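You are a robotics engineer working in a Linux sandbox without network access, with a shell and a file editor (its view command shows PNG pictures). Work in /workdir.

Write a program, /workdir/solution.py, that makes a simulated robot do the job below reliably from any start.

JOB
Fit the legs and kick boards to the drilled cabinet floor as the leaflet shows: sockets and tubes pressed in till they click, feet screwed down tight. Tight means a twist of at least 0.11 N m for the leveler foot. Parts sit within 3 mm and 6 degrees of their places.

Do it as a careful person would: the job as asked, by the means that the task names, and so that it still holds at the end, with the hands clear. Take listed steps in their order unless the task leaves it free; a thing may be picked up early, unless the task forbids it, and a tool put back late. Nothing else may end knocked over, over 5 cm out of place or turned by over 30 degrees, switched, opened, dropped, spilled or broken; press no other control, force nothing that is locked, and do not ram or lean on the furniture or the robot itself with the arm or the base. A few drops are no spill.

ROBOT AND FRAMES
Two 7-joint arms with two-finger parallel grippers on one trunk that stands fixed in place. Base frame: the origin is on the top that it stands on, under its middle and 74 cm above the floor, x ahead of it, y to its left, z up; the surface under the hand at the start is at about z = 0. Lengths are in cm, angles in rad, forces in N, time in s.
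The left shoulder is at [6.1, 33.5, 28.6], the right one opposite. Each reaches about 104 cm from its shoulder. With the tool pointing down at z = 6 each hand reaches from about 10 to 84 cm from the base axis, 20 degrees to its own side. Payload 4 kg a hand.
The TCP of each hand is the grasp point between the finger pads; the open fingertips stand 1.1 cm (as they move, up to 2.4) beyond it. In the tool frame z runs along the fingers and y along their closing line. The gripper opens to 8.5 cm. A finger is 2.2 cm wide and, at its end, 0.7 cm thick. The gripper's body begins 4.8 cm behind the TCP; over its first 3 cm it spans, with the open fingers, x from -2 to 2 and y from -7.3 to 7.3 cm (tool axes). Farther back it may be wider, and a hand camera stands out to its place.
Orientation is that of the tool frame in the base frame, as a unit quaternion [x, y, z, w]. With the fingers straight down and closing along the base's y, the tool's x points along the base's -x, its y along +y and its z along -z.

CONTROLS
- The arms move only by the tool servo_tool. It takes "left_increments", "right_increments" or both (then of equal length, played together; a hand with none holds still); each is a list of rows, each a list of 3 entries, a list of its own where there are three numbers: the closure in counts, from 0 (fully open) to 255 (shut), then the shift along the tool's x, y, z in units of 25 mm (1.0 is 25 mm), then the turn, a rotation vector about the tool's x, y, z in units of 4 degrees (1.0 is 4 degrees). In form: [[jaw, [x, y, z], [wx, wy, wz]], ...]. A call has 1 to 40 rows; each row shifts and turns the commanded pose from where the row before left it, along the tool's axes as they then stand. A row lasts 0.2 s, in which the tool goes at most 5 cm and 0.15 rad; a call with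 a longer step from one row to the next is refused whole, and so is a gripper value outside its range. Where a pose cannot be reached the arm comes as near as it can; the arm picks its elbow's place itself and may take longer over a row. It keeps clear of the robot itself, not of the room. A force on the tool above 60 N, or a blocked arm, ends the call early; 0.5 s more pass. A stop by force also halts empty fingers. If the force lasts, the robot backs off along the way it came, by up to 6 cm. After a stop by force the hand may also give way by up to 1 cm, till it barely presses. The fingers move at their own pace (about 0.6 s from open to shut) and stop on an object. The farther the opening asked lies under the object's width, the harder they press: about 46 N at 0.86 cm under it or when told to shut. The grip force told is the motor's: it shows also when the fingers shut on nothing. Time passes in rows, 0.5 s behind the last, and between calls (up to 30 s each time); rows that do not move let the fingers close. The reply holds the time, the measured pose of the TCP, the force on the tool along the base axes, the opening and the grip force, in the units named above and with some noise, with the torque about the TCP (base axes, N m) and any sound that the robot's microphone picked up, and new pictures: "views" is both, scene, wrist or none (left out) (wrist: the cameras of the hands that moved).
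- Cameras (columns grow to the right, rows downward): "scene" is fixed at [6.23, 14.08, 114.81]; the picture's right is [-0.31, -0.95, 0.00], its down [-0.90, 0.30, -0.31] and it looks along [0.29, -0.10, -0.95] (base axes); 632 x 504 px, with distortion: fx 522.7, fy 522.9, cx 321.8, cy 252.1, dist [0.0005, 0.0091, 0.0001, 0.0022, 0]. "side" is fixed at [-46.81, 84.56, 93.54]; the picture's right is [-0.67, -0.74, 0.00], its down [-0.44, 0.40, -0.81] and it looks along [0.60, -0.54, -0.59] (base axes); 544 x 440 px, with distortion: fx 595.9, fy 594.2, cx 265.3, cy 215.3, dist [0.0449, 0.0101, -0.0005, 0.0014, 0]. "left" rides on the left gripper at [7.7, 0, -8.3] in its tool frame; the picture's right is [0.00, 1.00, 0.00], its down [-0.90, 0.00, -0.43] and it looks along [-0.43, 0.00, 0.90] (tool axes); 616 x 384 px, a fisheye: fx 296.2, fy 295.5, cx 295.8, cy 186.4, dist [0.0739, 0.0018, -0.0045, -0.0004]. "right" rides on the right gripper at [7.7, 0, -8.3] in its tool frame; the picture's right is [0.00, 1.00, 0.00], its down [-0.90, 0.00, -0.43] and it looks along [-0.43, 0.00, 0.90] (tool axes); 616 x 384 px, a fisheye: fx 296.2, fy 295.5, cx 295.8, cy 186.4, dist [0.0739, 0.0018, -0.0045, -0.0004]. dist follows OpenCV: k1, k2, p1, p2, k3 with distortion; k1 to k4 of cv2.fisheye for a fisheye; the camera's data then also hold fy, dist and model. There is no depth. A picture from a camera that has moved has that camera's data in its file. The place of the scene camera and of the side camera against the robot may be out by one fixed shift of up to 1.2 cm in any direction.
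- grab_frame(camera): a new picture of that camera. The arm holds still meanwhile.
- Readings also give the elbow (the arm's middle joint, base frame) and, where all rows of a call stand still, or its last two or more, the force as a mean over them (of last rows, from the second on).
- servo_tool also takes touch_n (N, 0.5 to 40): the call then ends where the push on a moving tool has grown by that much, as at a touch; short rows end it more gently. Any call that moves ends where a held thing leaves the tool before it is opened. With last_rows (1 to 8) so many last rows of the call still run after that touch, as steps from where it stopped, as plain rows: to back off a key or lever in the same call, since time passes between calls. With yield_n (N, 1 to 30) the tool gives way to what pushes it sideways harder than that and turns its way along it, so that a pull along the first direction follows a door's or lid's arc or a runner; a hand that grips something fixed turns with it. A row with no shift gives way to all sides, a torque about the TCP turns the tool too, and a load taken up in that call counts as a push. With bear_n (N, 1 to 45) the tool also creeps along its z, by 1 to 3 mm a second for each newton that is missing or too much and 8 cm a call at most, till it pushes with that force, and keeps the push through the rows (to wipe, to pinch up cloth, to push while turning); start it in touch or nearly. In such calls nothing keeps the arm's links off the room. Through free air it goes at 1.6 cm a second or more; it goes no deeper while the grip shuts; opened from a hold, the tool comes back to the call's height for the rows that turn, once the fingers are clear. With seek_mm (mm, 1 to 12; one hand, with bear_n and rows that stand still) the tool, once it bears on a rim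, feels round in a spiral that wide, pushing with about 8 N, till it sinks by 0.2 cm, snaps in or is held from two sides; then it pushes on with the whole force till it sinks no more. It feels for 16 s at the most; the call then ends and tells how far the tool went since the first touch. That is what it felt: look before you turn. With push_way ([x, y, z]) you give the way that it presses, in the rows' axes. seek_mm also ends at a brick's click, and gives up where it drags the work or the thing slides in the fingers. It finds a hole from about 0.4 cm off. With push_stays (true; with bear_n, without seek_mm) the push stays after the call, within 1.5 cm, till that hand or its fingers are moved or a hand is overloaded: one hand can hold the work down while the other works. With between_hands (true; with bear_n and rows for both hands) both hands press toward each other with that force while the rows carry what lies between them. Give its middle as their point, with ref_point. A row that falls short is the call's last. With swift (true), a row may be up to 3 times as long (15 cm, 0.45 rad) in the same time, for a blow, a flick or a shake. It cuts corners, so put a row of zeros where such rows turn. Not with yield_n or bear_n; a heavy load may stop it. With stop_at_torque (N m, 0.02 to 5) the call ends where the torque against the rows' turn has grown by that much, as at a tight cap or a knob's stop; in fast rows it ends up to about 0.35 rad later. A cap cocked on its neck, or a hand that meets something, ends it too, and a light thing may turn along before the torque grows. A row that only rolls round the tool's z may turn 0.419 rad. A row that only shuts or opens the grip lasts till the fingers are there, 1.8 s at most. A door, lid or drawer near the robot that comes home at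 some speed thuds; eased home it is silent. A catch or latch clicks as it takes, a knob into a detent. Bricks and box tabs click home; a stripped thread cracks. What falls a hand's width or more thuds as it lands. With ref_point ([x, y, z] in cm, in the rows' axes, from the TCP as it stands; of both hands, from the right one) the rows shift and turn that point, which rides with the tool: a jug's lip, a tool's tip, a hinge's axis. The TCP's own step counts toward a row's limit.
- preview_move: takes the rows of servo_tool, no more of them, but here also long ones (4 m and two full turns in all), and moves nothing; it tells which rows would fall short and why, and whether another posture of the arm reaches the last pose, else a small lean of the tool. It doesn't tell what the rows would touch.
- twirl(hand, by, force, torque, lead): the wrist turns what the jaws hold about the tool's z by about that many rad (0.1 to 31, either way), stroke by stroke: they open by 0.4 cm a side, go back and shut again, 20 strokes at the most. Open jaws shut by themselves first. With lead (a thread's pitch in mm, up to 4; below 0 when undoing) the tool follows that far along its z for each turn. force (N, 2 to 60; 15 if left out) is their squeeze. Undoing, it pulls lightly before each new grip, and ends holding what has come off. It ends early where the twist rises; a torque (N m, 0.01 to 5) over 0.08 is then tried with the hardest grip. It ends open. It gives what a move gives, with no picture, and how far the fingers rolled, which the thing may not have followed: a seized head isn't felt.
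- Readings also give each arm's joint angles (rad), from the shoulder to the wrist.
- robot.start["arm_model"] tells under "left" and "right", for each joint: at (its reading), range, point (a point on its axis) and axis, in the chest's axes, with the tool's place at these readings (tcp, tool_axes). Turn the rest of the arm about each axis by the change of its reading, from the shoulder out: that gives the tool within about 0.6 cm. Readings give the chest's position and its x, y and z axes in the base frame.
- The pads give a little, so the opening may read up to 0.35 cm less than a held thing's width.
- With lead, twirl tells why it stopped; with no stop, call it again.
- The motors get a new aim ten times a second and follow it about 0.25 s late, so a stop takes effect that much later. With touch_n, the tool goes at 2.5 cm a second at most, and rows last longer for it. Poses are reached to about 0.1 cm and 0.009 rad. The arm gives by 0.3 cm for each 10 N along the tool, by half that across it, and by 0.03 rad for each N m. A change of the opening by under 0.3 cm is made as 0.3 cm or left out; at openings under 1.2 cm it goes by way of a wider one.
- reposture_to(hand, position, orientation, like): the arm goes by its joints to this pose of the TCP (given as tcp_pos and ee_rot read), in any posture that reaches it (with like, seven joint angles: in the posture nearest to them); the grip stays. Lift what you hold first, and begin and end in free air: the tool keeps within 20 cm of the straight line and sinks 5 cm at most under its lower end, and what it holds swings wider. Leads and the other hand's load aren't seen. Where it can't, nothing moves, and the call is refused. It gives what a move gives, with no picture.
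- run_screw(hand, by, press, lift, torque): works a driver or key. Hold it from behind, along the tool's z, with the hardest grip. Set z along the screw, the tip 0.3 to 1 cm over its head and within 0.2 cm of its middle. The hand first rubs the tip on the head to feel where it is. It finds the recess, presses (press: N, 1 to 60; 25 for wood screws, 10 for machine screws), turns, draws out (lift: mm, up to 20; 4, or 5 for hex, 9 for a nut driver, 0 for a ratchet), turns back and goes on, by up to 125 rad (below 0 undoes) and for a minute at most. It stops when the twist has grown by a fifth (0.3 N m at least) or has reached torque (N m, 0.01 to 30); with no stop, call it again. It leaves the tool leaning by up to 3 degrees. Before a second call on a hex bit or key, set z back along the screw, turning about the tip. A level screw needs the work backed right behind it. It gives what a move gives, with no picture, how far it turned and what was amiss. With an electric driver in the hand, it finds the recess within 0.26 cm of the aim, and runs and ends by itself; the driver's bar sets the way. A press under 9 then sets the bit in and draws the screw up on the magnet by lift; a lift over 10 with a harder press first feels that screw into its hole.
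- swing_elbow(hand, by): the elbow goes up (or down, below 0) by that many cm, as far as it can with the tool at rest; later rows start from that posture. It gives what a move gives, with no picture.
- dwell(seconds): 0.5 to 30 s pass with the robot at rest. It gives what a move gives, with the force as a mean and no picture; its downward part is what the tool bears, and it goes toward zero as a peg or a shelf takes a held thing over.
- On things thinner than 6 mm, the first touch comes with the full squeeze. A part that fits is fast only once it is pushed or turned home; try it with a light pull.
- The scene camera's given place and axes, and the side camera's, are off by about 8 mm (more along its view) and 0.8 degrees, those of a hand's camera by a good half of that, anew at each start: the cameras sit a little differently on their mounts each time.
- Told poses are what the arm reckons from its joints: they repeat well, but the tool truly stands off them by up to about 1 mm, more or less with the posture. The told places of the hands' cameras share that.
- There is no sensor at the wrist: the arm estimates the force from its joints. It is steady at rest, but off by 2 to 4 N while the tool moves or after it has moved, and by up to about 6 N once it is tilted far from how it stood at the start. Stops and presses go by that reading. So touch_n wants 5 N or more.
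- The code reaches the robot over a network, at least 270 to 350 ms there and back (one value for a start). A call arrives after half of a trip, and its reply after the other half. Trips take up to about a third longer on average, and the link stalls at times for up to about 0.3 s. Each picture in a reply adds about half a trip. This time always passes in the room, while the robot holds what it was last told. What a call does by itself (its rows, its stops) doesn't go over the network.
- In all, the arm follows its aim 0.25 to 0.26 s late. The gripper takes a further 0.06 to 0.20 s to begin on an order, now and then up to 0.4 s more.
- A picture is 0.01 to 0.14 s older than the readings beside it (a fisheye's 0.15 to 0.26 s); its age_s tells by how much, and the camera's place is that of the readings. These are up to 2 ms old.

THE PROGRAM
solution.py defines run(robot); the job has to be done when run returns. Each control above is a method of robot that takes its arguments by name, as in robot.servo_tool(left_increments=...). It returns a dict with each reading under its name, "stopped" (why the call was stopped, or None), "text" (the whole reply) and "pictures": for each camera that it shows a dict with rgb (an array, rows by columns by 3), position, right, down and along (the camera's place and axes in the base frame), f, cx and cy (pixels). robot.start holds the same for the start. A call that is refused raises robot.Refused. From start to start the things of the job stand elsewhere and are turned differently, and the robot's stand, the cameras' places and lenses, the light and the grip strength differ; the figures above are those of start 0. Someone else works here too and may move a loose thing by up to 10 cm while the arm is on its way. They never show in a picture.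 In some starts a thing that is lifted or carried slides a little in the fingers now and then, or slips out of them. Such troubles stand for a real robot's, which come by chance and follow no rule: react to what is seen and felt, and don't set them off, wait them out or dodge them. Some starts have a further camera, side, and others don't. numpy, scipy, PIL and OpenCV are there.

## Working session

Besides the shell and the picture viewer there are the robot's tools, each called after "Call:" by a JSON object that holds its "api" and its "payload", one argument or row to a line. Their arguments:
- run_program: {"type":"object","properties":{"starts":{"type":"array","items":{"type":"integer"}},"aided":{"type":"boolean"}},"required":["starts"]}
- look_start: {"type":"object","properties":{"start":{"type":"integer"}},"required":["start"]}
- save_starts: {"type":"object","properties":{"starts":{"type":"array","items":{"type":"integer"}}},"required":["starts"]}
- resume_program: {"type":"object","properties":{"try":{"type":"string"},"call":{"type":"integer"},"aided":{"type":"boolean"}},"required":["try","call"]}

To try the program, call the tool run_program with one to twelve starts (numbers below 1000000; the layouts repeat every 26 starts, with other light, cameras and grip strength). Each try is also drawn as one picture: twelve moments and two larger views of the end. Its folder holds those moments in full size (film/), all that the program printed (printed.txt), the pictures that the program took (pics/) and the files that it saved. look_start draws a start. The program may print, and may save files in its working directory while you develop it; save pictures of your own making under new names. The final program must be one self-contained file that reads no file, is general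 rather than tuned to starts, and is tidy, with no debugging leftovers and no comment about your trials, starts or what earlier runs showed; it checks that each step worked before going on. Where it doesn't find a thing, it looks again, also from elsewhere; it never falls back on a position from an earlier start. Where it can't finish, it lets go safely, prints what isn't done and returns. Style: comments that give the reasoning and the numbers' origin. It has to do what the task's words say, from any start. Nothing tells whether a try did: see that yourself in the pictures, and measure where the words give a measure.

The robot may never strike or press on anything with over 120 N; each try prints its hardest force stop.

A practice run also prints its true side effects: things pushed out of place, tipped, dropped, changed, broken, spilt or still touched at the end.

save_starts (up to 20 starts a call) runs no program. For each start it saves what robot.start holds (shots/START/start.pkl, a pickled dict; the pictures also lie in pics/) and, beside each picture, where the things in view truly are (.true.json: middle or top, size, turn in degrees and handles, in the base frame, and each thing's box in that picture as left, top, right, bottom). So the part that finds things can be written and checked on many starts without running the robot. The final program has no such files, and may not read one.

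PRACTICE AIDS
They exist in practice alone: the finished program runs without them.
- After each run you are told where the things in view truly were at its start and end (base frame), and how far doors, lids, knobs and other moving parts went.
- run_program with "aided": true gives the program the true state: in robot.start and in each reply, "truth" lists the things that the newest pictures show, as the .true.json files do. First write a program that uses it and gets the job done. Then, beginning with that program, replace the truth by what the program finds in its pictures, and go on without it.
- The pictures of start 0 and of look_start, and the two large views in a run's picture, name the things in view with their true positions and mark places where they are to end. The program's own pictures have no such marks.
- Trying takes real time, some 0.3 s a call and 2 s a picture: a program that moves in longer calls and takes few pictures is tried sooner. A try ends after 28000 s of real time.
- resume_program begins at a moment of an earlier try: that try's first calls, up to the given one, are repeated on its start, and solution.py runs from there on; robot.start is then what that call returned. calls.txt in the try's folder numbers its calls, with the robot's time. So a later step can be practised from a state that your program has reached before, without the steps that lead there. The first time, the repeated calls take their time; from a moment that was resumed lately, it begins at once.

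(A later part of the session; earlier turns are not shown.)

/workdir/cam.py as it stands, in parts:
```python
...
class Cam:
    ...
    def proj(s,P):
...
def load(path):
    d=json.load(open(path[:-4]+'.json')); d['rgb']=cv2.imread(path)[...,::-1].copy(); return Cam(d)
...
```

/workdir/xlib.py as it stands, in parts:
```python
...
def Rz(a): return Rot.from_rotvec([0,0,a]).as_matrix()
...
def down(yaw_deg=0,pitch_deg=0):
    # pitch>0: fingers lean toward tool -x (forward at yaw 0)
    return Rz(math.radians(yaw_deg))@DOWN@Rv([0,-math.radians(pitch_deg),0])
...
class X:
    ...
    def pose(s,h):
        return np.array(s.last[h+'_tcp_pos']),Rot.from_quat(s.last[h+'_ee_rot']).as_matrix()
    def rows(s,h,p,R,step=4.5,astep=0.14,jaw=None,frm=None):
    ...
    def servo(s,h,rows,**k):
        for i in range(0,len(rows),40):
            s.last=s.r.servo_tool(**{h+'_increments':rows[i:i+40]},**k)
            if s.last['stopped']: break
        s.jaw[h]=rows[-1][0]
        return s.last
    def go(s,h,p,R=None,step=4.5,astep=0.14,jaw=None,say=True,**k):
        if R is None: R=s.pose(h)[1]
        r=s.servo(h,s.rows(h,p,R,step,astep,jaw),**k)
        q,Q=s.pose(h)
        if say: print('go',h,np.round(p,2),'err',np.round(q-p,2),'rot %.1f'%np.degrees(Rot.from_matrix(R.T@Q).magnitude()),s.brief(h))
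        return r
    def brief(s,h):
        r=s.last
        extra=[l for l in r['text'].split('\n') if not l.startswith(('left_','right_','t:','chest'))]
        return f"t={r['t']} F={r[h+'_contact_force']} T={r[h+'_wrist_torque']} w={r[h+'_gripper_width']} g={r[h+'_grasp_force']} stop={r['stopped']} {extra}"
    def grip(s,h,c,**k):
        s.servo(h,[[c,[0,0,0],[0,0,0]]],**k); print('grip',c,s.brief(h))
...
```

View /workdir/v/a.png

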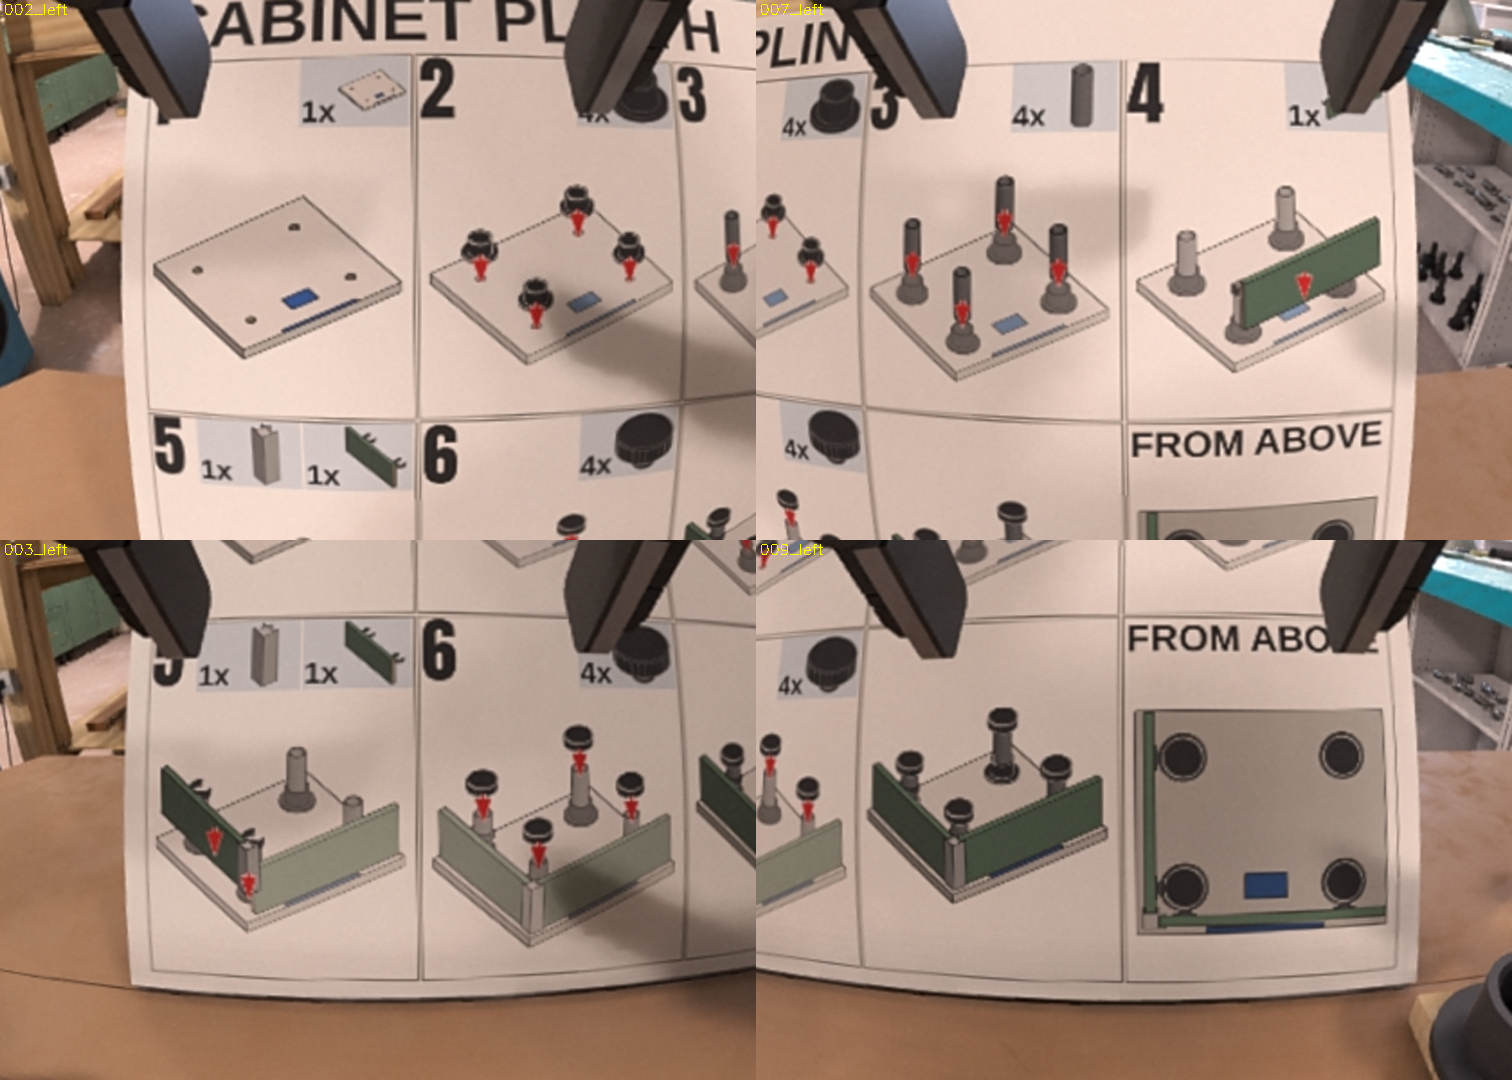

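View /workdir/v/b.png

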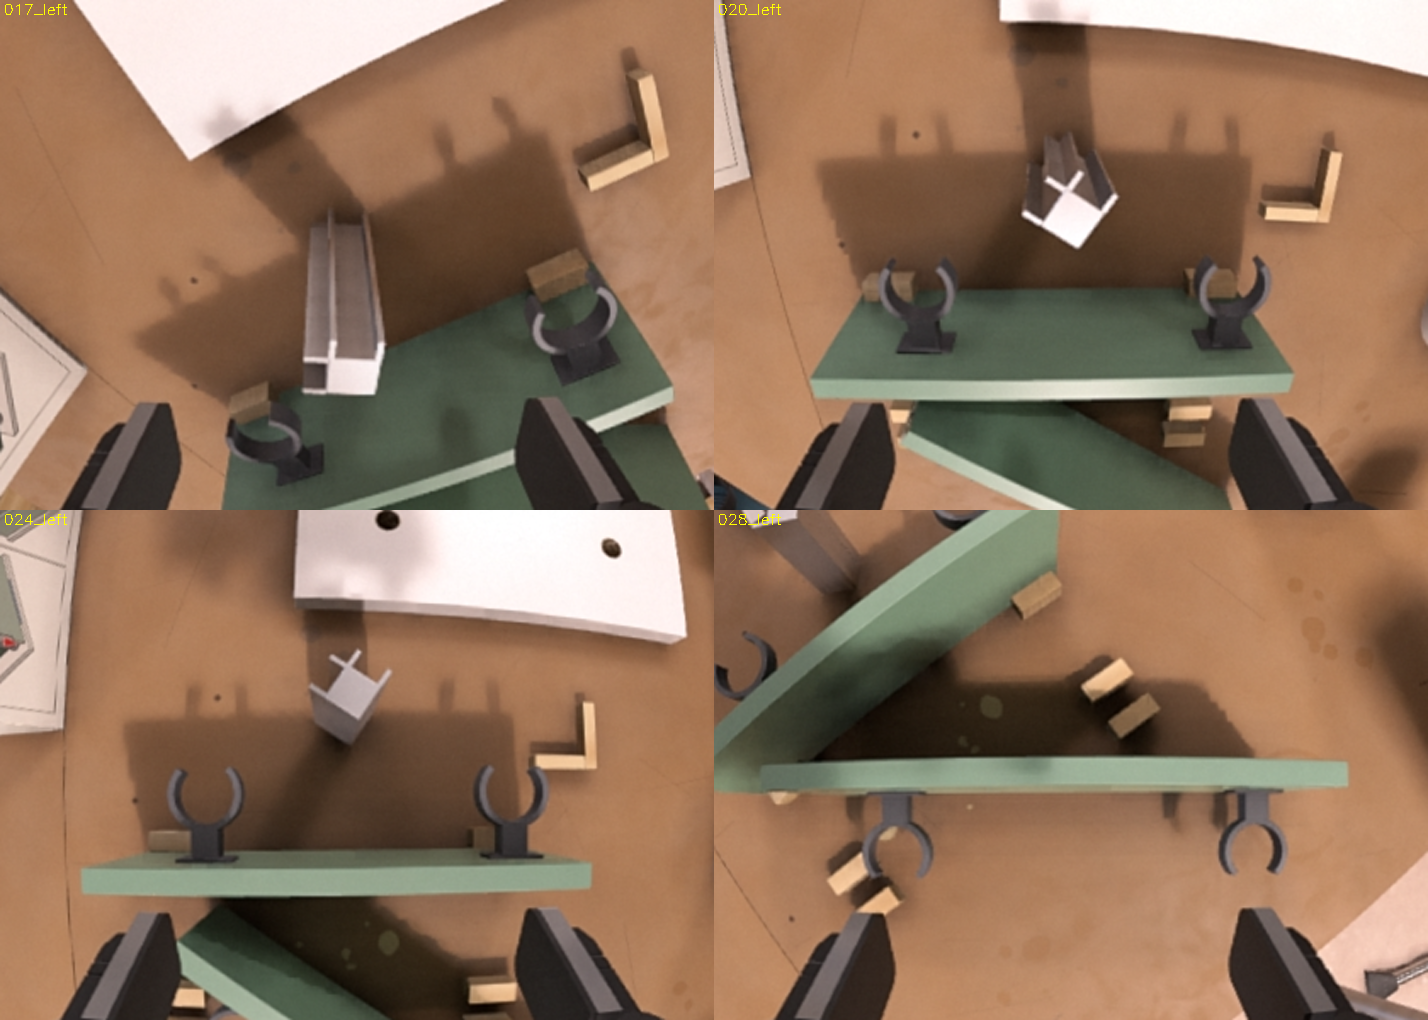

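View /workdir/v/c.png

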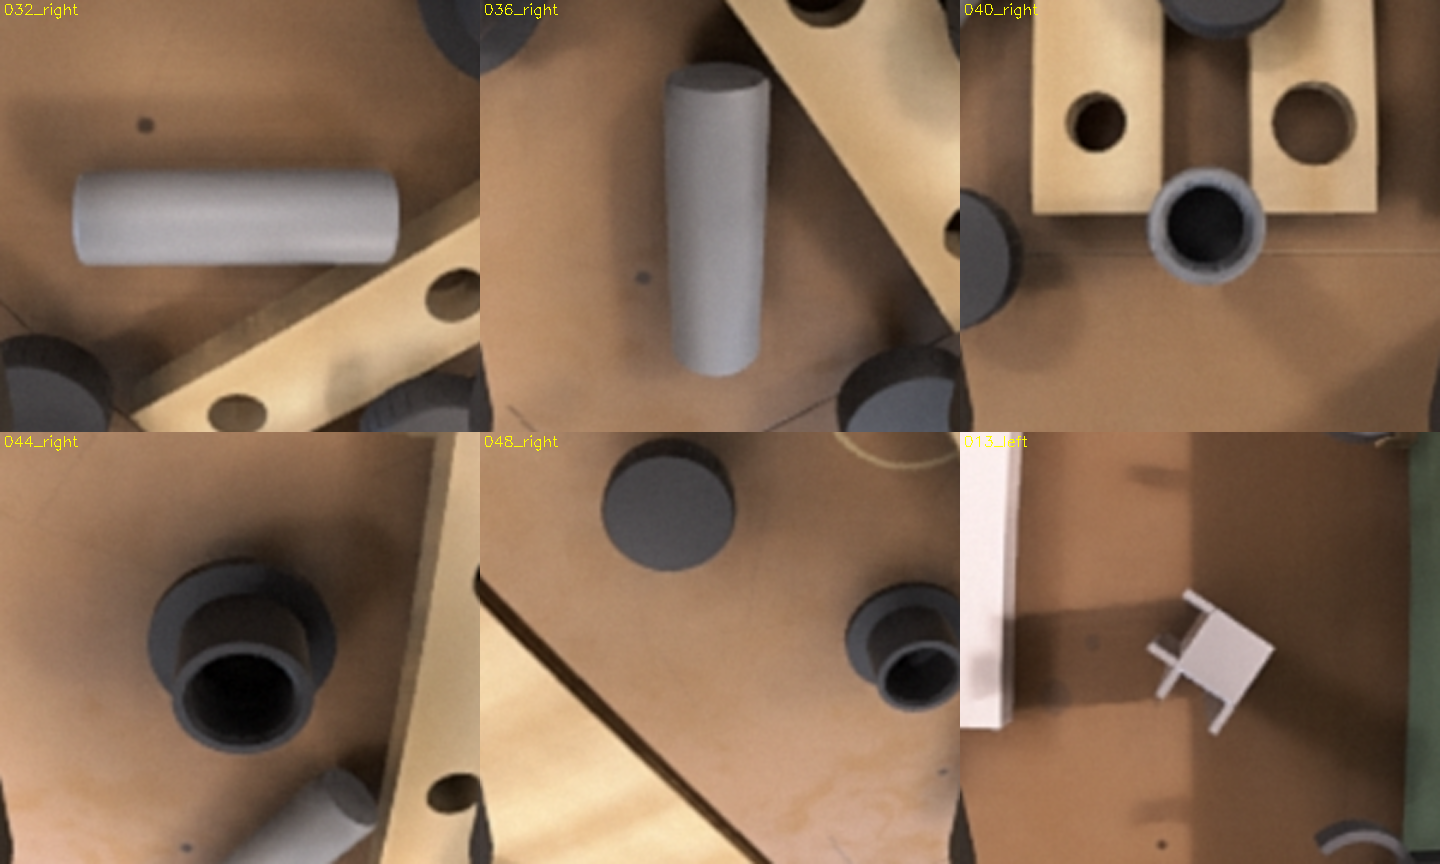

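```bash
cd /workdir; cat > rect.py <<'E'
from cam import *
def rectify(c,o,yaw,z,x0,x1,y0,y1,s,grid=1):
    a=np.radians(yaw);ex=np.array([np.cos(a),np.sin(a),0]);ey=np.array([-np.sin(a),np.cos(a),0])
    X,Y=np.meshgrid(np.arange(x0,x1,1/s),np.arange(y1,y0,-1/s))
    P=np.array([o[0],o[1],z])+X[...,None]*ex+Y[...,None]*ey
    uv=c.proj(P).astype(np.float32)
    im=cv2.remap(c.rgb[...,::-1].copy(),uv[...,0],uv[...,1],cv2.INTER_CUBIC)
    if grid:
        for x in range(int(np.ceil(x0)),int(x1)+1,grid):
            u=int(round((x-x0)*s)); 
            for y in range(int(np.ceil(y0)),int(y1)+1,grid): cv2.circle(im,(u,int(round((y1-y)*s))),1,(0,255,255),-1)
            cv2.putText(im,str(x),(u-6,12),0,.35,(0,255,255),1)
        for y in range(int(np.ceil(y0)),int(y1)+1,grid): cv2.putText(im,str(y),(0,int((y1-y)*s)+4),0,.35,(0,255,255),1)
    return im
E
python3 - <<'E'
from rect import *
import json,glob
P='runs/003_start0/pics/'
a=rectify(load(P+'024_left.png'),[37.5,30.2],180,9,-14.5,14.5,-4,3.5,50)
b=rectify(load(P+'028_left.png'),[35.4,45.5],-36,9,-14.5,14.5,-4,3.5,50)
c=rectify(load(P+'013_left.png'),[36.9,23.9],-124,9,-2.5,2.5,-2.5,2.5,96)
d=rectify(load(P+'040_right.png'),[53.8,-31.4],0,9.1,-2.5,2.5,-2.5,2.5,96)
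e=rectify(load(P+'044_right.png'),[35.7,-42.6],0,4.2,-3,3,-3,3,80)
r=np.hstack([c[:480,:480],d[:480,:480],e[:480,:480]]); r=cv2.copyMakeBorder(r,0,0,0,a.shape[1]-r.shape[1],0)
cv2.imwrite('v/a.png',np.vstack([a,b,r]))
# holes from scene pictures
res=[]
for i in (0,4,5,6,7,8,9,10,11,12,13,22,24,25):
    c=load(f'shots/{i}/pics/000_scene.png');t=json.load(open(f'shots/{i}/pics/000_scene.true.json'))['things'][0]
    s=20;im=rectify(c,t['centre'],t['yaw'],1.8,-20,20,-18,18,s,0).astype(float)
    g=im[...,0]; m=(g>0.6*np.median(g[300:420,300:500])).astype(np.uint8)
    m2=((im[...,0]>0.7*im[...,2])&(g>0.45*np.median(g[300:420,300:500]))).astype(np.uint8)
    n,l,st,ce=cv2.connectedComponentsWithStats(m2); k=l[360,400]
    cs,_=cv2.findContours((l==k).astype(np.uint8),cv2.RETR_EXTERNAL,cv2.CHAIN_APPROX_NONE)
    rr=cv2.minAreaRect(cs[0]); 
    full=np.zeros_like(m);cv2.drawContours(full,cs,0,1,-1)
    n,l,st,ce=cv2.connectedComponentsWithStats(((1-m)*full).astype(np.uint8))
    h=[((ce[j]-rr[0])/s*[1,-1]).round(2).tolist()+[round(2*np.sqrt(st[j,4]/np.pi)/s,2)] for j in range(1,n) if 400<st[j,4]<1500 and abs(st[j,2]-st[j,3])<6]
    print(i,np.round(np.array(rr[1])/s,1),round(rr[2],1),sorted(h))
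E
```

```text
0 [30.2 26.4] 0.0 [[-9.56, 7.57, np.float64(1.53)], [-9.55, -7.49, np.float64(1.55)], [9.5, -7.5, np.float64(1.47)], [9.53, 7.56, np.float64(1.47)]]
4 [26.6 30.5] 89.1 [[-9.72, 7.41, np.float64(1.44)], [-9.49, -7.7, np.float64(1.43)], [9.39, 7.74, np.float64(1.45)], [9.61, -7.4, np.float64(1.44)]]
5 [26.5 30.4] 89.8 [[-9.54, 7.53, np.float64(1.42)], [-9.47, -7.48, np.float64(1.43)], [9.47, 7.57, np.float64(1.41)], [9.54, -7.4, np.float64(1.45)]]
6 [26.3 30.2] 89.8 [[-9.5, 7.51, np.float64(1.46)], [-9.43, -7.42, np.float64(1.47)], [9.44, 7.53, np.float64(1.53)], [9.51, -7.41, np.float64(1.45)]]
7 [26.7 30.6] 90.0 [[-9.71, -7.52, np.float64(1.73)], [-9.57, 7.67, np.float64(1.44)], [9.54, -7.53, np.float64(1.42)], [9.59, 7.64, np.float64(1.49)]]
8 [30.7 26.6] -0.0 [[-9.71, -7.54, np.float64(1.48)], [-9.69, 7.64, np.float64(1.55)], [9.62, -7.58, np.float64(1.49)], [9.63, 7.66, np.float64(1.59)]]
9 [30.6 26.7] 0.0 [[-9.6, -7.4, np.float64(1.43)], [-9.59, 7.66, np.float64(1.43)], [9.56, -7.42, np.float64(1.44)], [9.57, 7.62, np.float64(1.42)]]
10 [26.8 30.6] 89.8 [[-9.66, 7.68, np.float64(1.52)], [-9.6, -7.55, np.float64(1.47)], [9.59, 7.76, np.float64(1.51)], [9.62, -7.49, np.float64(1.5)]]
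11 [26.8 30.7] 89.4 [[-9.68, 7.59, np.float64(1.5)], [-9.57, -7.61, np.float64(1.45)], [9.57, 7.78, np.float64(1.46)], [9.66, -7.45, np.float64(1.58)]]
12 [26.6 30.4] 90.0 [[-9.6, 7.66, np.float64(1.45)], [-9.57, -7.49, np.float64(1.46)], [9.52, 7.62, np.float64(1.56)], [9.55, -7.48, np.float64(1.41)]]
13 [26.6 30.6] 90.0 [[-9.63, -7.53, np.float64(1.53)], [-9.62, 7.62, np.float64(1.45)], [9.56, -7.56, np.float64(1.42)], [9.56, 7.61, np.float64(1.39)]]
22 [27.4 30.9] 89.6 [[-9.75, 7.79, np.float64(1.49)], [-9.65, -7.62, np.float64(1.46)], [9.71, 7.96, np.float64(1.53)], [9.79, -7.47, np.float64(1.47)]]
24 [30.6 26.6] 0.9 [[-9.68, -7.43, np.float64(1.42)], [-9.47, 7.69, np.float64(1.43)], [9.49, -7.72, np.float64(1.43)], [9.71, 7.42, np.float64(1.46)]]
25 [38.9 32.9] -0.0 [[-10.89, -10.55, np.float64(1.43)], [8.25, -10.71, np.float64(1.44)], [8.39, 4.36, np.float64(1.44)]]
```

View /workdir/v/a.png

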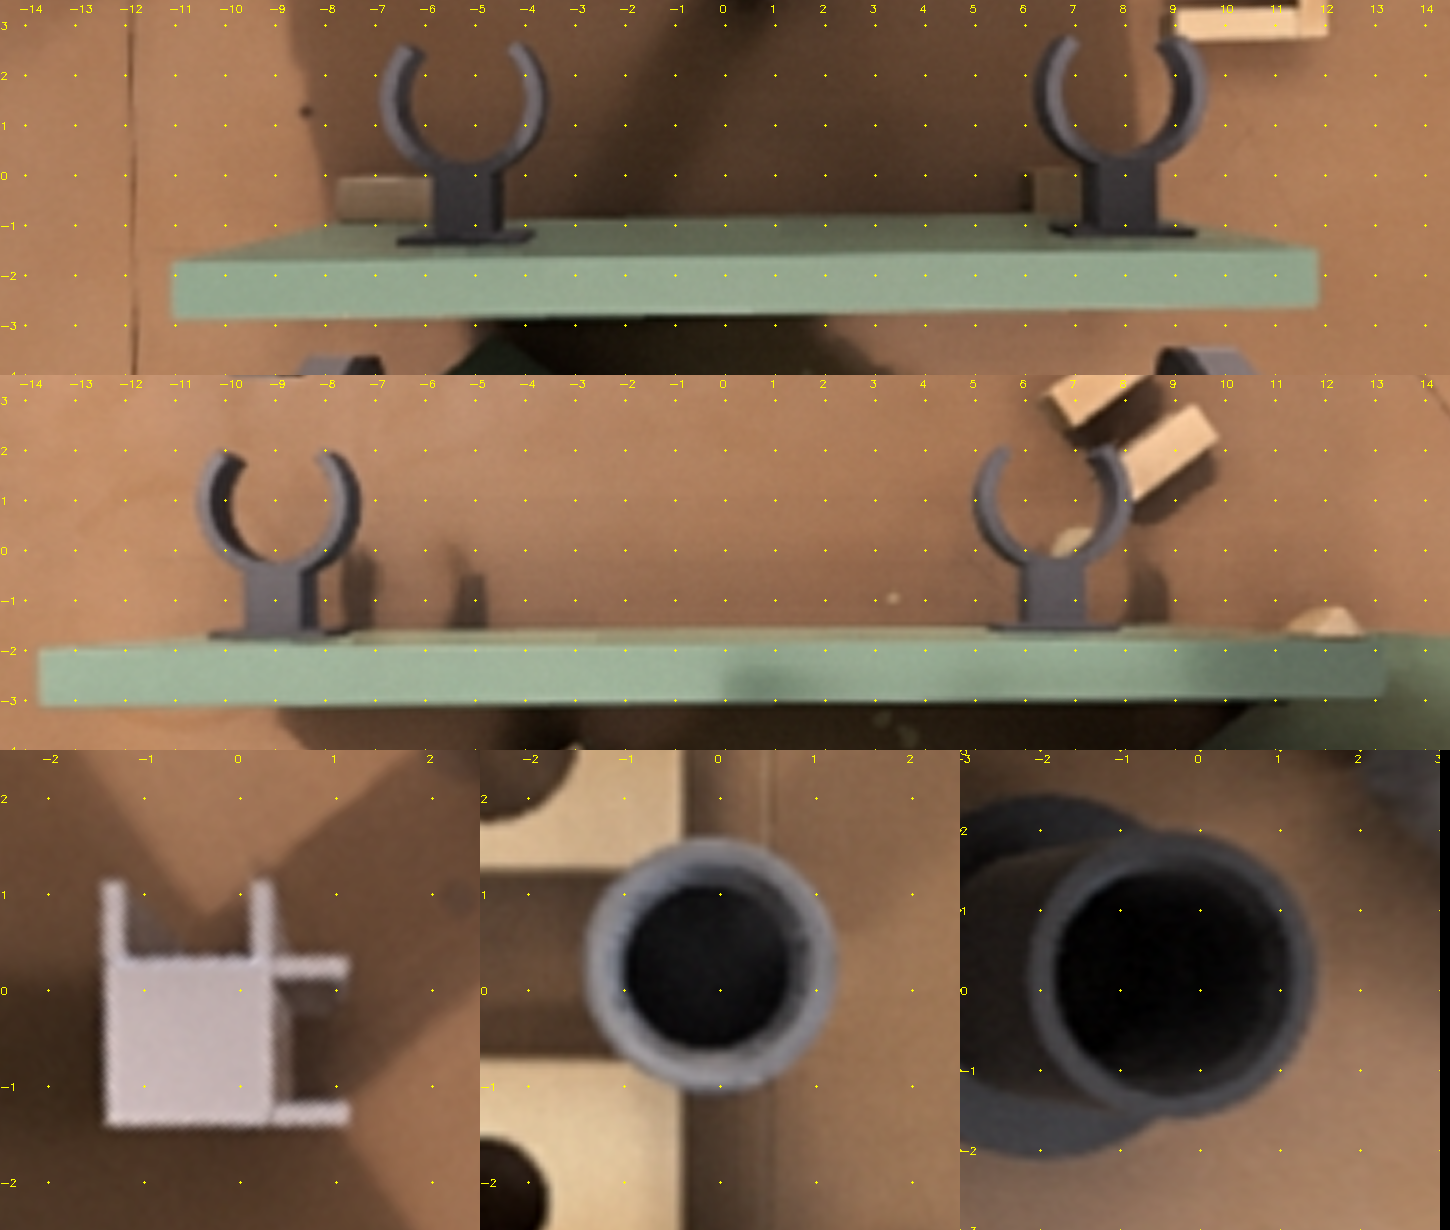

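```bash
cd /workdir; cat >> xlib.py <<'E'
def T(x,name,near=None,r=None):
    ts=[t for t in x.truth if name in t['name']]
    if near is not None: ts.sort(key=lambda t:np.linalg.norm(np.array(t['centre'][:2])-np.array(near[:2])))
    return ts[0]
def tell(x,name,near=None,cam='scene'):
    r=x.r.grab_frame(camera=cam); x.truth=r['truth']
    t=T(x,name,near); print('   TRUE',t['name'],t['centre'],'yaw',t['yaw'],'tilt',t['tilt'],t['foot_top_z']); return t
Z=[0,0,0]
def _brief(s,h):
    r=s.last
    extra=[l for l in r['text'].split('\n') if not l.startswith(('left_','right_','t:','chest','left joints','right joints'))]
    return f"t={r['t']} p={r[h+'_tcp_pos']} F={r[h+'_contact_force']} T={r[h+'_wrist_torque']} w={r[h+'_gripper_width']} g={r[h+'_grasp_force']} stop={r['stopped']} {extra or ''}"
X.brief=_brief
def _go(s,h,p,R=None,step=4.5,astep=0.14,jaw=None,say=True,**k):
    if R is None: R=s.pose(h)[1]
    r=s.servo(h,s.rows(h,p,R,step,astep,jaw),**k)
    q,Q=s.pose(h)
    if say: print('go',np.round(q-p,2),'%.1f'%np.degrees(Rot.from_matrix(R.T@Q).magnitude()),s.brief(h))
    return r
X.go=_go
E
cat > solution.py <<'E'
import sys; sys.path.insert(0,'/workdir')
from xlib import *
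def run(robot):
    x=X(robot); x.truth=robot.start['truth']; h='right'
    fl=T(x,'floor'); Rf=Rz(math.radians(fl['yaw'])); c=np.array(fl['centre'])
    H=c+Rf@[-9.5,-7.5,0.9]; print('hole',H)
    x.go('left',[45,25,32],down(0),say=False)
    x.go(h,[33,-8,8],down(0))
    for i in range(3):
        x.servo(h,[[0,Z,Z]]); print('zero',x.brief(h),x.last['right_ee_rot'])
    for d in (0.02,0.02,0.02,-0.02,-0.02,0.05,-0.05):
        x.servo(h,[[0,[d/2.5,0,0],Z]]); print('dx',d,x.last['right_tcp_pos'],x.last['right_ee_rot'])
    for cnt in (0,60,120,180,255):
        x.grip(h,cnt)
        x.go(h,[28,-1,5.2],down(0),say=False)
        x.go(h,[28,-1,2],down(0),step=0.15,touch_n=5)
        x.go(h,[28,-1,8],down(0),say=False,views='wrist')
    x.go(h,[41.8,-19.5,12],down(0),jaw=60,views='wrist')
    x.go(h,[41.8,-19.5,4.3],down(0),step=2,views='wrist')
    x.grip(h,255,views='wrist')
    x.go(h,[41.8,-19.5,12],down(0),views='wrist')
    tell(x,'socket',[41.8,-19.5],'side')
    x.go(h,H+[0,0,8],down(0),views='wrist')
    x.go(h,H+[0,0,4.6],down(0),views='wrist')
    x.go(h,H+[0,0,2],down(0),step=0.1,touch_n=6,views='wrist')
    tell(x,'socket',H)
    for f in (10,20,30,40):
        x.servo(h,[[255,Z,Z]]*5,bear_n=f); print('bear',f,x.brief(h))
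        tell(x,'socket',H)
    x.go(h,x.pose(h)[0]+[0,0,0.6],step=0.1,touch_n=8)
    x.grip(h,60)
    x.go(h,H+[0,0,16],down(0),views='wrist')
    tell(x,'socket',H)
    x.go(h,[53.8,-31.4,16],down(0))
    x.go(h,[53.8,-31.4,8.2],down(0),step=2,views='wrist')
    x.grip(h,255,views='wrist')
    x.go(h,[53.8,-31.4,17],down(0),views='wrist')
    x.go(h,H+[0,0,15],down(0),views='wrist')
    x.go(h,H+[0,0,11.8],down(0),views='wrist')
    x.go(h,H+[0,0,8],down(0),step=0.1,touch_n=6,views='wrist')
    tell(x,'tube',H)
    for f in (10,20,30,40):
        x.servo(h,[[255,Z,Z]]*5,bear_n=f); print('bear',f,x.brief(h))
        tell(x,'tube',H)
    x.grip(h,30)
    x.go(h,H+[0,0,18],down(0),views='wrist')
    tell(x,'tube',H)
    x.go(h,[55,-39.9,18],down(0))
    x.go(h,[55,-39.9,3.4],down(0),step=2,views='wrist')
    x.grip(h,255,views='wrist')
    x.go(h,[55,-39.9,18],down(0),views='wrist')
    x.go(h,H+[0,0,16],down(0),views='wrist')
    x.go(h,H+[0,0,13.4],down(0),views='wrist')
    x.go(h,H+[0,0,10],down(0),step=0.1,touch_n=6,views='wrist')
    tell(x,'foot',H,'side')
    for i in range(3):
        x.last=robot.twirl(hand=h,by=6.3,lead=2.0,torque=0.2); print('twirl',x.brief(h))
        tell(x,'foot',H,'side')
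E
```

```text
(no output)
```

Call:
{"api": "run_program", "payload": {
  "starts": [0],
  "aided": true
}}

```text
start 0: the program ran to its end; ended at 296 s after 91 calls; force stops 0; side effects: none; picture: runs/004_start0/film.png
truly, at the start (base frame, cm): drilled cabinet floor middle [26.2, 2.4, 0.9], turned 88.0 degrees; long kick board middle [35.4, 45.5, 4.5], turned -36.0 degrees; short kick board middle [37.5, 30.2, 4.5], turned 180.0 degrees; corner connector middle [36.9, 23.9, 4.5], turned -124.0 degrees; leveler socket middle [25.3, -22.6, 2.2], turned 46.0 degrees; leveler socket middle [35.7, -42.6, 2.1], turned 89.0 degrees; leveler socket middle [41.8, -19.5, 2.3], turned -90.0 degrees; leveler socket middle [50.4, -19.5, 2.3], turned -90.0 degrees; leveler tube middle [5.1, -20.8, 1.4], turned -64.0 degrees; leveler tube middle [45.8, 0.3, 1.4], turned 138.0 degrees; leveler tube middle [45.9, -41.3, 1.4], turned -36.0 degrees; leveler tube middle [53.8, -31.4, 4.6], turned 49.0 degrees; leveler foot middle [55.0, -39.9, 1.7], turned -106.0 degrees; leveler foot middle [45.2, -30.8, 1.7], turned 144.0 degrees; leveler foot middle [8.2, -10.1, 1.7], turned -164.0 degrees; leveler foot middle [24.5, -47.3, 1.7], turned 69.0 degrees
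truly, at the end (base frame, cm): drilled cabinet floor middle [26.4, 2.5, 0.9], turned 85.0 degrees; long kick board middle [35.4, 45.5, 4.5], turned -36.0 degrees; short kick board middle [37.5, 30.2, 4.5], turned 180.0 degrees; corner connector middle [36.9, 23.9, 4.5], turned -124.0 degrees; leveler socket middle [25.3, -22.6, 2.2], turned 46.0 degrees; leveler socket middle [35.7, -42.6, 2.1], turned 89.0 degrees; leveler socket middle [33.1, -7.7, 2.7], turned -93.0 degrees; leveler socket middle [50.4, -19.5, 2.3], turned -90.0 degrees; leveler tube middle [5.1, -20.8, 1.4], turned -64.0 degrees; leveler tube middle [45.8, 0.3, 1.4], turned 138.0 degrees; leveler tube middle [45.9, -41.3, 1.4], turned -36.0 degrees; leveler tube middle [33.1, -7.7, 6.9], turned 46.0 degrees; leveler foot middle [33.1, -7.7, 11.5], turned -107.0 degrees; leveler foot middle [45.2, -30.8, 1.7], turned 144.0 degrees; leveler foot middle [8.2, -10.1, 1.7], turned -164.0 degrees; leveler foot middle [24.5, -47.3, 1.7], turned 69.0 degrees
.9] yaw 49.0 tilt 0 [2.3, 11.4]
bear 40 t=120.2 p=[33.26, -7.38, 10.53] F=[-6.3, -7.0, 39.7] T=[-0.26, 0.02, 0.06] w=2.81 g=45.4 stop=None 
   TRUE leveler tube [33.3, -7.4, 6.9] yaw 49.0 tilt 0 [2.3, 11.4]
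grip 30 t=123.1 p=[33.22, -7.44, 10.52] F=[0.3, -0.2, -0.1] T=[-0.04, -0.08, 0.14] w=7.49 g=0.1 stop=None 
go [ 0.25  0.01 -1.59] 0.4 t=124.6 p=[33.61, -7.35, 18.21] F=[0.1, 0.4, -0.5] T=[-0.2, -0.04, -0.03] w=7.49 g=0.2 stop=None 
   TRUE leveler tube [33.3, -7.5, 6.9] yaw 49.0 tilt 0 [2.3, 11.4]
go [-0.07 -0.07 -0.21] 0.6 t=128.1 p=[54.93, -39.97, 17.79] F=[1.3, 0.7, -1.3] T=[-0.17, 0.28, 0.07] w=7.49 g=0.1 stop=None 
go [0.03 0.03 0.  ] 0.3 t=130.5 p=[55.03, -39.87, 3.4] F=[0.4, 0.3, -1.1] T=[-0.21, 0.18, 0.14] w=7.49 g=0.1 stop=None 
grip 255 t=132.8 p=[55.03, -39.88, 3.51] F=[0.5, 0.1, -0.9] T=[-0.2, 0.21, 0.13] w=4.75 g=45.6 stop=None 
go [-0.03  0.09  0.03] 0.1 t=134.7 p=[54.97, -39.81, 18.03] F=[0.4, 0.0, -1.5] T=[-0.12, 0.03, -0.09] w=4.75 g=45.8 stop=None 
go [-0.06 -0.   -0.4 ] 0.5 t=137.7 p=[33.3, -7.36, 17.4] F=[1.4, 0.6, -0.8] T=[-0.14, 0.14, 0.1] w=4.75 g=45.9 stop=None 
go [ 0.08 -0.01  0.01] 0.4 t=138.9 p=[33.44, -7.37, 15.21] F=[-0.2, -0.2, -0.6] T=[0.05, 0.05, 0.13] w=4.75 g=45.7 stop=None 
go [ 0.09 -0.06  2.76] 0.3 t=142.0 p=[33.45, -7.42, 14.56] F=[-0.1, 0.3, 1.1] T=[-0.2, -0.2, 0.15] w=4.72 g=44.7 stop=stopped in row 10 (right hand): the force on the tool changed by as much as was asked; the commanded pose now lies on the row's line, as far along as the tool got ["stopped in row 10 (right hand): the force on the tool changed by as much as was asked; the commanded pose now lies on the row's line, as far along as the tool got"]
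   TRUE leveler foot [33.4, -7.4, 12.7] yaw -105.0 tilt 0 [11.1, 14.4]
twirl t=178.3 p=[33.35, -7.39, 14.26] F=[0.2, 0.4, -0.3] T=[-0.16, -0.06, 0.07] w=6.91 g=0.1 stop=None ['fingers rolled: 6.301', 'strokes: 5']
   TRUE leveler foot [33.4, -7.4, 12.3] yaw -105.0 tilt 0 [10.7, 14.0]
twirl t=233.2 p=[33.28, -7.58, 14.25] F=[1.4, 0.9, -0.4] T=[-0.16, 0.26, 0.09] w=7.04 g=0.0 stop=None ['fingers rolled: 6.301', 'strokes: 6']
   TRUE leveler foot [33.3, -7.6, 11.9] yaw -107.0 tilt 0 [10.3, 13.6]
twirl t=295.3 p=[33.22, -7.74, 14.03] F=[0.5, 0.2, -1.5] T=[-0.18, 0.06, 0.11] w=7.0 g=0.0 stop=the twist at the wrist rose to the torque asked for ['fingers rolled: 5.812', 'strokes: 7', 'stopped: the twist at the wrist rose to the torque asked for']
   TRUE leveler foot [33.1, -7.7, 11.5] yaw -107.0 tilt 0 [9.9, 13.2]
```

```bash
cd /workdir; cat $(ls -d runs/* | tail -1)/printed.txt | cut -c1-420
```

```text
hole [33.36388598 -7.35595908  1.8       ]
go [ 0.05  0.05 -0.01] 0.1 t=4.6 p=[33.05, -7.95, 7.99] F=[-0.1, 0.6, -1.5] T=[-0.16, -0.15, 0.11] w=8.51 g=0.0 stop=None 
zero t=5.8 p=[33.03, -7.96, 7.98] F=[-0.1, 0.6, -1.4] T=[-0.15, -0.17, 0.12] w=8.51 g=0.0 stop=None  [0.0, 1.0, 0.0, 0.0]
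zero t=6.8 p=[33.03, -7.96, 7.97] F=[-0.1, 0.6, -1.4] T=[-0.14, -0.16, 0.12] w=8.51 g=0.1 stop=None  [0.0, 1.0, 0.0, 0.0]
zero t=8.0 p=[33.03, -7.96, 7.98] F=[-0.2, 0.6, -1.4] T=[-0.15, -0.16, 0.11] w=8.51 g=0.1 stop=None  [0.0, 1.0, 0.0, 0.0]
dx 0.02 [33.03, -7.96, 7.97] [0.0, 1.0, 0.0, 0.0]
dx 0.02 [33.03, -7.96, 7.98] [0.0, 1.0, 0.0, 0.0]
dx 0.02 [32.92, -7.93, 7.95] [0.0, 1.0, 0.0, 0.0]
dx -0.02 [32.93, -7.93, 7.95] [0.0, 1.0, 0.0, 0.0]
dx -0.02 [33.04, -7.96, 7.95] [0.0, 1.0, 0.0, 0.0]
dx 0.05 [32.92, -7.91, 7.93] [0.0, 1.0, 0.0, 0.0]
dx -0.05 [33.04, -7.95, 7.96] [0.0, 1.0, 0.0, 0.0]
grip 0 t=17.1 p=[33.03, -7.95, 7.95] F=[-0.2, 0.4, -1.5] T=[-0.2, -0.11, -0.06] w=8.51 g=0.0 stop=None 
go [ 4.12 -4.72  4.25] 3.2 t=26.8 p=[32.12, -5.72, 6.25] F=[0.2, -0.4, -1.2] T=[-0.1, 0.03, 0.08] w=8.51 g=0.1 stop=None ['right hand out of reach, approached as far as the arm can: row 13 (row 13: joint 1 at its end (1 is at the shoulder); short by 0.3 cm and 0.0 rad)']
grip 60 t=29.3 p=[32.15, -5.61, 6.34] F=[-0.1, -0.3, -0.7] T=[-0.18, -0.08, 0.03] w=6.52 g=0.2 stop=None 
go [ 4.33 -4.33  4.01] 4.7 t=34.2 p=[32.33, -5.33, 6.01] F=[0.4, 0.2, -0.4] T=[-0.11, 0.06, 0.04] w=6.52 g=0.1 stop=None ['right hand out of reach, approached as far as the arm can: row 5 (row 5: joint 1 at its end (1 is at the shoulder); short by 0.4 cm and 0.017 rad)']
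grip 120 t=37.1 p=[32.19, -5.29, 6.05] F=[1.1, 0.6, -1.1] T=[-0.17, 0.24, 0.1] w=4.52 g=0.0 stop=None 
go [ 4.37 -4.09  4.03] 4.7 t=40.8 p=[32.37, -5.09, 6.03] F=[0.6, 0.2, -0.7] T=[-0.17, 0.11, 0.0] w=4.52 g=0.0 stop=None ['right hand out of reach, approached as far as the arm can: row 2 (row 2: joint 1 at its end (1 is at the shoulder); short by 0.3 cm and 0.0 rad)']
grip 180 t=43.3 p=[32.46, -5.01, 6.04] F=[0.6, -0.4, -0.4] T=[-0.06, 0.12, 0.09] w=2.52 g=0.0 stop=None 
go [ 4.61 -3.83  3.89] 6.2 t=47.8 p=[32.61, -4.83, 5.89] F=[-0.3, -1.3, 0.2] T=[0.13, -0.08, 0.04] w=2.52 g=0.1 stop=None ['right hand out of reach, approached as far as the arm can: row 6 (row 6: joint 1 at its end (1 is at the shoulder); short by 0.3 cm and 0.0 rad)']
grip 255 t=50.7 p=[32.61, -4.83, 5.89] F=[-0.3, -1.4, 0.2] T=[0.13, -0.07, 0.05] w=0.0 g=33.8 stop=None 
go [ 4.74 -3.66  3.89] 6.5 t=54.3 p=[32.74, -4.66, 5.89] F=[-0.3, -1.4, -0.7] T=[0.06, -0.14, 0.0] w=0.0 g=34.1 stop=None ['right hand out of reach, approached as far as the arm can: row 2 (row 2: joint 1 at its end (1 is at the shoulder); short by 0.3 cm and 0.017 rad)']
go [ 0.03  0.05 -0.02] 0.2 t=58.2 p=[41.83, -19.45, 11.98] F=[0.7, -1.0, -1.9] T=[0.04, 0.26, -0.04] w=6.52 g=0.0 stop=None 
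go [ 0.01 -0.1   0.07] 0.2 t=60.8 p=[41.81, -19.6, 4.37] F=[-0.8, 1.0, -0.2] T=[-0.19, 0.0, 0.15] w=6.52 g=0.0 stop=None 
grip 255 t=63.0 p=[41.8, -19.57, 4.37] F=[-0.6, 1.0, -0.1] T=[-0.17, 0.02, 0.02] w=3.67 g=45.7 stop=None 
go [ 0.01 -0.03 -0.02] 0.5 t=64.6 p=[41.81, -19.53, 11.98] F=[0.1, 0.7, -0.7] T=[-0.25, 0.12, -0.01] w=3.67 g=45.8 stop=None 
   TRUE leveler socket [41.8, -19.6, 9.9] yaw -90.0 tilt 1 [7.8, 12.1]
go [-0.06  0.01 -0.05] 0.4 t=67.1 p=[33.3, -7.35, 9.75] F=[0.5, -0.4, -1.7] T=[-0.02, 0.1, 0.17] w=3.67 g=45.9 stop=None 
go [ 0.02 -0.05 -0.01] 0.5 t=68.3 p=[33.38, -7.41, 6.39] F=[0.3, 0.3, -0.8] T=[-0.07, 0.13, 0.05] w=3.67 g=45.8 stop=None 
go [0.01 0.03 1.08] 0.1 t=73.1 p=[33.37, -7.33, 4.88] F=[0.3, -1.3, 0.0] T=[0.11, 0.03, 0.24] w=3.67 g=45.4 stop=stopped in row 18 (right hand): the force on the tool changed by as much as was asked; the commanded pose now lies on the row's line, as far along as the tool got ["stopped in row 18 (right hand): the force on the tool changed by as much as was asked; the commanded pose now lies on the row's line, as far a
   TRUE leveler socket [33.4, -7.3, 2.9] yaw -90.0 tilt 0 [0.7, 5.0]
bear 10 t=75.7 p=[33.37, -7.32, 4.86] F=[-1.1, -3.0, 9.5] T=[0.13, 0.03, 0.25] w=3.67 g=45.3 stop=None 
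   TRUE leveler socket [33.4, -7.3, 2.8] yaw -90.0 tilt 0 [0.7, 4.9]
bear 20 t=78.2 p=[33.37, -7.32, 4.85] F=[-2.4, -4.7, 19.3] T=[0.08, 0.07, 0.28] w=3.67 g=45.6 stop=None 
   TRUE leveler socket [33.4, -7.3, 2.8] yaw -90.0 tilt 0 [0.7, 4.9]
bear 30 t=80.7 p=[33.38, -7.31, 4.84] F=[-3.3, -6.2, 29.1] T=[-0.01, 0.13, 0.26] w=3.67 g=44.8 stop=None 
   TRUE leveler socket [33.4, -7.3, 2.8] yaw -90.0 tilt 0 [0.7, 4.9]
bear 40 t=83.2 p=[33.35, -7.35, 4.77] F=[-5.2, -7.9, 40.8] T=[-0.1, 0.18, 0.33] w=3.67 g=45.9 stop=None ['heard: snap']
   TRUE leveler socket [33.3, -7.4, 2.7] yaw -90.0 tilt 0 [0.6, 4.8]
go [-0.05 -0.04 -0.6 ] 0.3 t=85.1 p=[33.3, -7.39, 4.77] F=[-2.2, -1.4, -0.1] T=[-0.06, -0.03, 0.18] w=3.67 g=45.2 stop=stopped in row 2 (right hand): the force on the tool changed by as much as was asked; the commanded pose now lies on the row's line, as far along as the tool got ["stopped in row 2 (right hand): the force on the tool changed by as much as was asked; the commanded pose now lies on the row's line, as f
grip 60 t=86.8 p=[33.43, -7.34, 4.75] F=[-0.8, -0.6, -2.0] T=[0.06, -0.08, 0.13] w=6.55 g=0.1 stop=None 
go [-0.04 -0.03  0.01] 0.6 t=88.4 p=[33.32, -7.39, 17.81] F=[1.4, 0.6, -0.4] T=[-0.21, 0.2, 0.03] w=6.55 g=0.0 stop=None 
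   TRUE leveler socket [33.3, -7.4, 2.7] yaw -90.0 tilt 0 [0.6, 4.8]
go [0.15 0.14 0.13] 0.5 t=92.3 p=[53.95, -31.26, 16.13] F=[0.4, 0.5, -0.6] T=[-0.23, 0.0, 0.08] w=6.55 g=0.0 stop=None 
go [-0.04  0.03 -0.04] 0.3 t=94.0 p=[53.76, -31.37, 8.16] F=[0.2, 0.6, 0.5] T=[-0.23, -0.01, 0.11] w=6.55 g=0.1 stop=None 
grip 255 t=97.1 p=[53.83, -31.45, 8.21] F=[-0.1, 1.8, 0.4] T=[-0.16, -0.04, 0.05] w=2.81 g=46.0 stop=None 
go [-0.08  0.05  0.02] 0.5 t=98.6 p=[53.72, -31.35, 17.02] F=[0.2, -0.7, -2.4] T=[0.0, 0.09, -0.18] w=2.81 g=46.0 stop=None 
go [-0.02  0.02  0.04] 0.3 t=101.1 p=[33.34, -7.34, 16.84] F=[0.2, -0.4, -0.4] T=[-0.04, -0.05, 0.13] w=2.81 g=45.6 stop=None 
go [ 0.04 -0.01 -0.02] 0.2 t=102.6 p=[33.4, -7.37, 13.58] F=[-0.5, -0.4, -0.3] T=[0.01, -0.12, 0.35] w=2.81 g=46.1 stop=None 
go [-0.02 -0.02  0.88] 0.4 t=110.2 p=[33.34, -7.38, 10.68] F=[-0.3, 0.0, 0.5] T=[-0.1, 0.03, 0.19] w=2.81 g=46.0 stop=stopped in row 33 (right hand): the force on the tool changed by as much as was asked; the commanded pose now lies on the row's line, as far along as the tool got ["stopped in row 33 (right hand): the force on the tool changed by as much as was asked; the commanded pose now lies on the row's line, as 
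   TRUE leveler tube [33.4, -7.4, 7.0] yaw 49.0 tilt 0 [2.5, 11.6]
bear 10 t=112.8 p=[33.34, -7.34, 10.66] F=[-1.6, -1.5, 10.0] T=[-0.22, 0.03, 0.23] w=2.81 g=45.9 stop=None 
   TRUE leveler tube [33.4, -7.4, 7.0] yaw 49.0 tilt 0 [2.4, 11.6]
bear 20 t=115.4 p=[33.35, -7.33, 10.65] F=[-3.8, -3.0, 19.6] T=[-0.3, 0.1, 0.22] w=2.81 g=46.3 stop=None 
   TRUE leveler tube [33.4, -7.4, 7.0] yaw 49.0 tilt 1 [2.4, 11.6]
bear 30 t=117.8 p=[33.26, -7.39, 10.53] F=[-5.5, -5.3, 30.2] T=[-0.25, 0.03, 0.13] w=2.81 g=45.4 stop=None ['heard: snap']
   TRUE leveler tube [33.3, -7.4, 6.9] yaw 49.0 tilt 0 [2.3, 11.4]
bear 40 t=120.2 p=[33.26, -7.38, 10.53] F=[-6.3, -7.0, 39.7] T=[-0.26, 0.02, 0.06] w=2.81 g=45.4 stop=None 
   TRUE leveler tube [33.3, -7.4, 6.9] yaw 49.0 tilt 0 [2.3, 11.4]
grip 30 t=123.1 p=[33.22, -7.44, 10.52] F=[0.3, -0.2, -0.1] T=[-0.04, -0.08, 0.14] w=7.49 g=0.1 stop=None 
go [ 0.25  0.01 -1.59] 0.4 t=124.6 p=[33.61, -7.35, 18.21] F=[0.1, 0.4, -0.5] T=[-0.2, -0.04, -0.03] w=7.49 g=0.2 stop=None 
   TRUE leveler tube [33.3, -7.5, 6.9] yaw 49.0 tilt 0 [2.3, 11.4]
go [-0.07 -0.07 -0.21] 0.6 t=128.1 p=[54.93, -39.97, 17.79] F=[1.3, 0.7, -1.3] T=[-0.17, 0.28, 0.07] w=7.49 g=0.1 stop=None 
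go [0.03 0.03 0.  ] 0.3 t=130.5 p=[55.03, -39.87, 3.4] F=[0.4, 0.3, -1.1] T=[-0.21, 0.18, 0.14] w=7.49 g=0.1 stop=None 
grip 255 t=132.8 p=[55.03, -39.88, 3.51] F=[0.5, 0.1, -0.9] T=[-0.2, 0.21, 0.13] w=4.75 g=45.6 stop=None 
go [-0.03  0.09  0.03] 0.1 t=134.7 p=[54.97, -39.81, 18.03] F=[0.4, 0.0, -1.5] T=[-0.12, 0.03, -0.09] w=4.75 g=45.8 stop=None 
go [-0.06 -0.   -0.4 ] 0.5 t=137.7 p=[33.3, -7.36, 17.4] F=[1.4, 0.6, -0.8] T=[-0.14, 0.14, 0.1] w=4.75 g=45.9 stop=None 
go [ 0.08 -0.01  0.01] 0.4 t=138.9 p=[33.44, -7.37, 15.21] F=[-0.2, -0.2, -0.6] T=[0.05, 0.05, 0.13] w=4.75 g=45.7 stop=None 
go [ 0.09 -0.06  2.76] 0.3 t=142.0 p=[33.45, -7.42, 14.56] F=[-0.1, 0.3, 1.1] T=[-0.2, -0.2, 0.15] w=4.72 g=44.7 stop=stopped in row 10 (right hand): the force on the tool changed by as much as was asked; the commanded pose now lies on the row's line, as far along as the tool got ["stopped in row 10 (right hand): the force on the tool changed by as much as was asked; the commanded pose now lies on the row's line, as 
   TRUE leveler foot [33.4, -7.4, 12.7] yaw -105.0 tilt 0 [11.1, 14.4]
twirl t=178.3 p=[33.35, -7.39, 14.26] F=[0.2, 0.4, -0.3] T=[-0.16, -0.06, 0.07] w=6.91 g=0.1 stop=None ['fingers rolled: 6.301', 'strokes: 5']
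   TRUE leveler foot [33.4, -7.4, 12.3] yaw -105.0 tilt 0 [10.7, 14.0]
twirl t=233.2 p=[33.28, -7.58, 14.25] F=[1.4, 0.9, -0.4] T=[-0.16, 0.26, 0.09] w=7.04 g=0.0 stop=None ['fingers rolled: 6.301', 'strokes: 6']
   TRUE leveler foot [33.3, -7.6, 11.9] yaw -107.0 tilt 0 [10.3, 13.6]
twirl t=295.3 p=[33.22, -7.74, 14.03] F=[0.5, 0.2, -1.5] T=[-0.18, 0.06, 0.11] w=7.0 g=0.0 stop=the twist at the wrist rose to the torque asked for ['fingers rolled: 5.812', 'strokes: 7', 'stopped: the twist at the wrist rose to the torque asked for']
   TRUE leveler foot [33.1, -7.7, 11.5] yaw -107.0 tilt 0 [9.9, 13.2]
```

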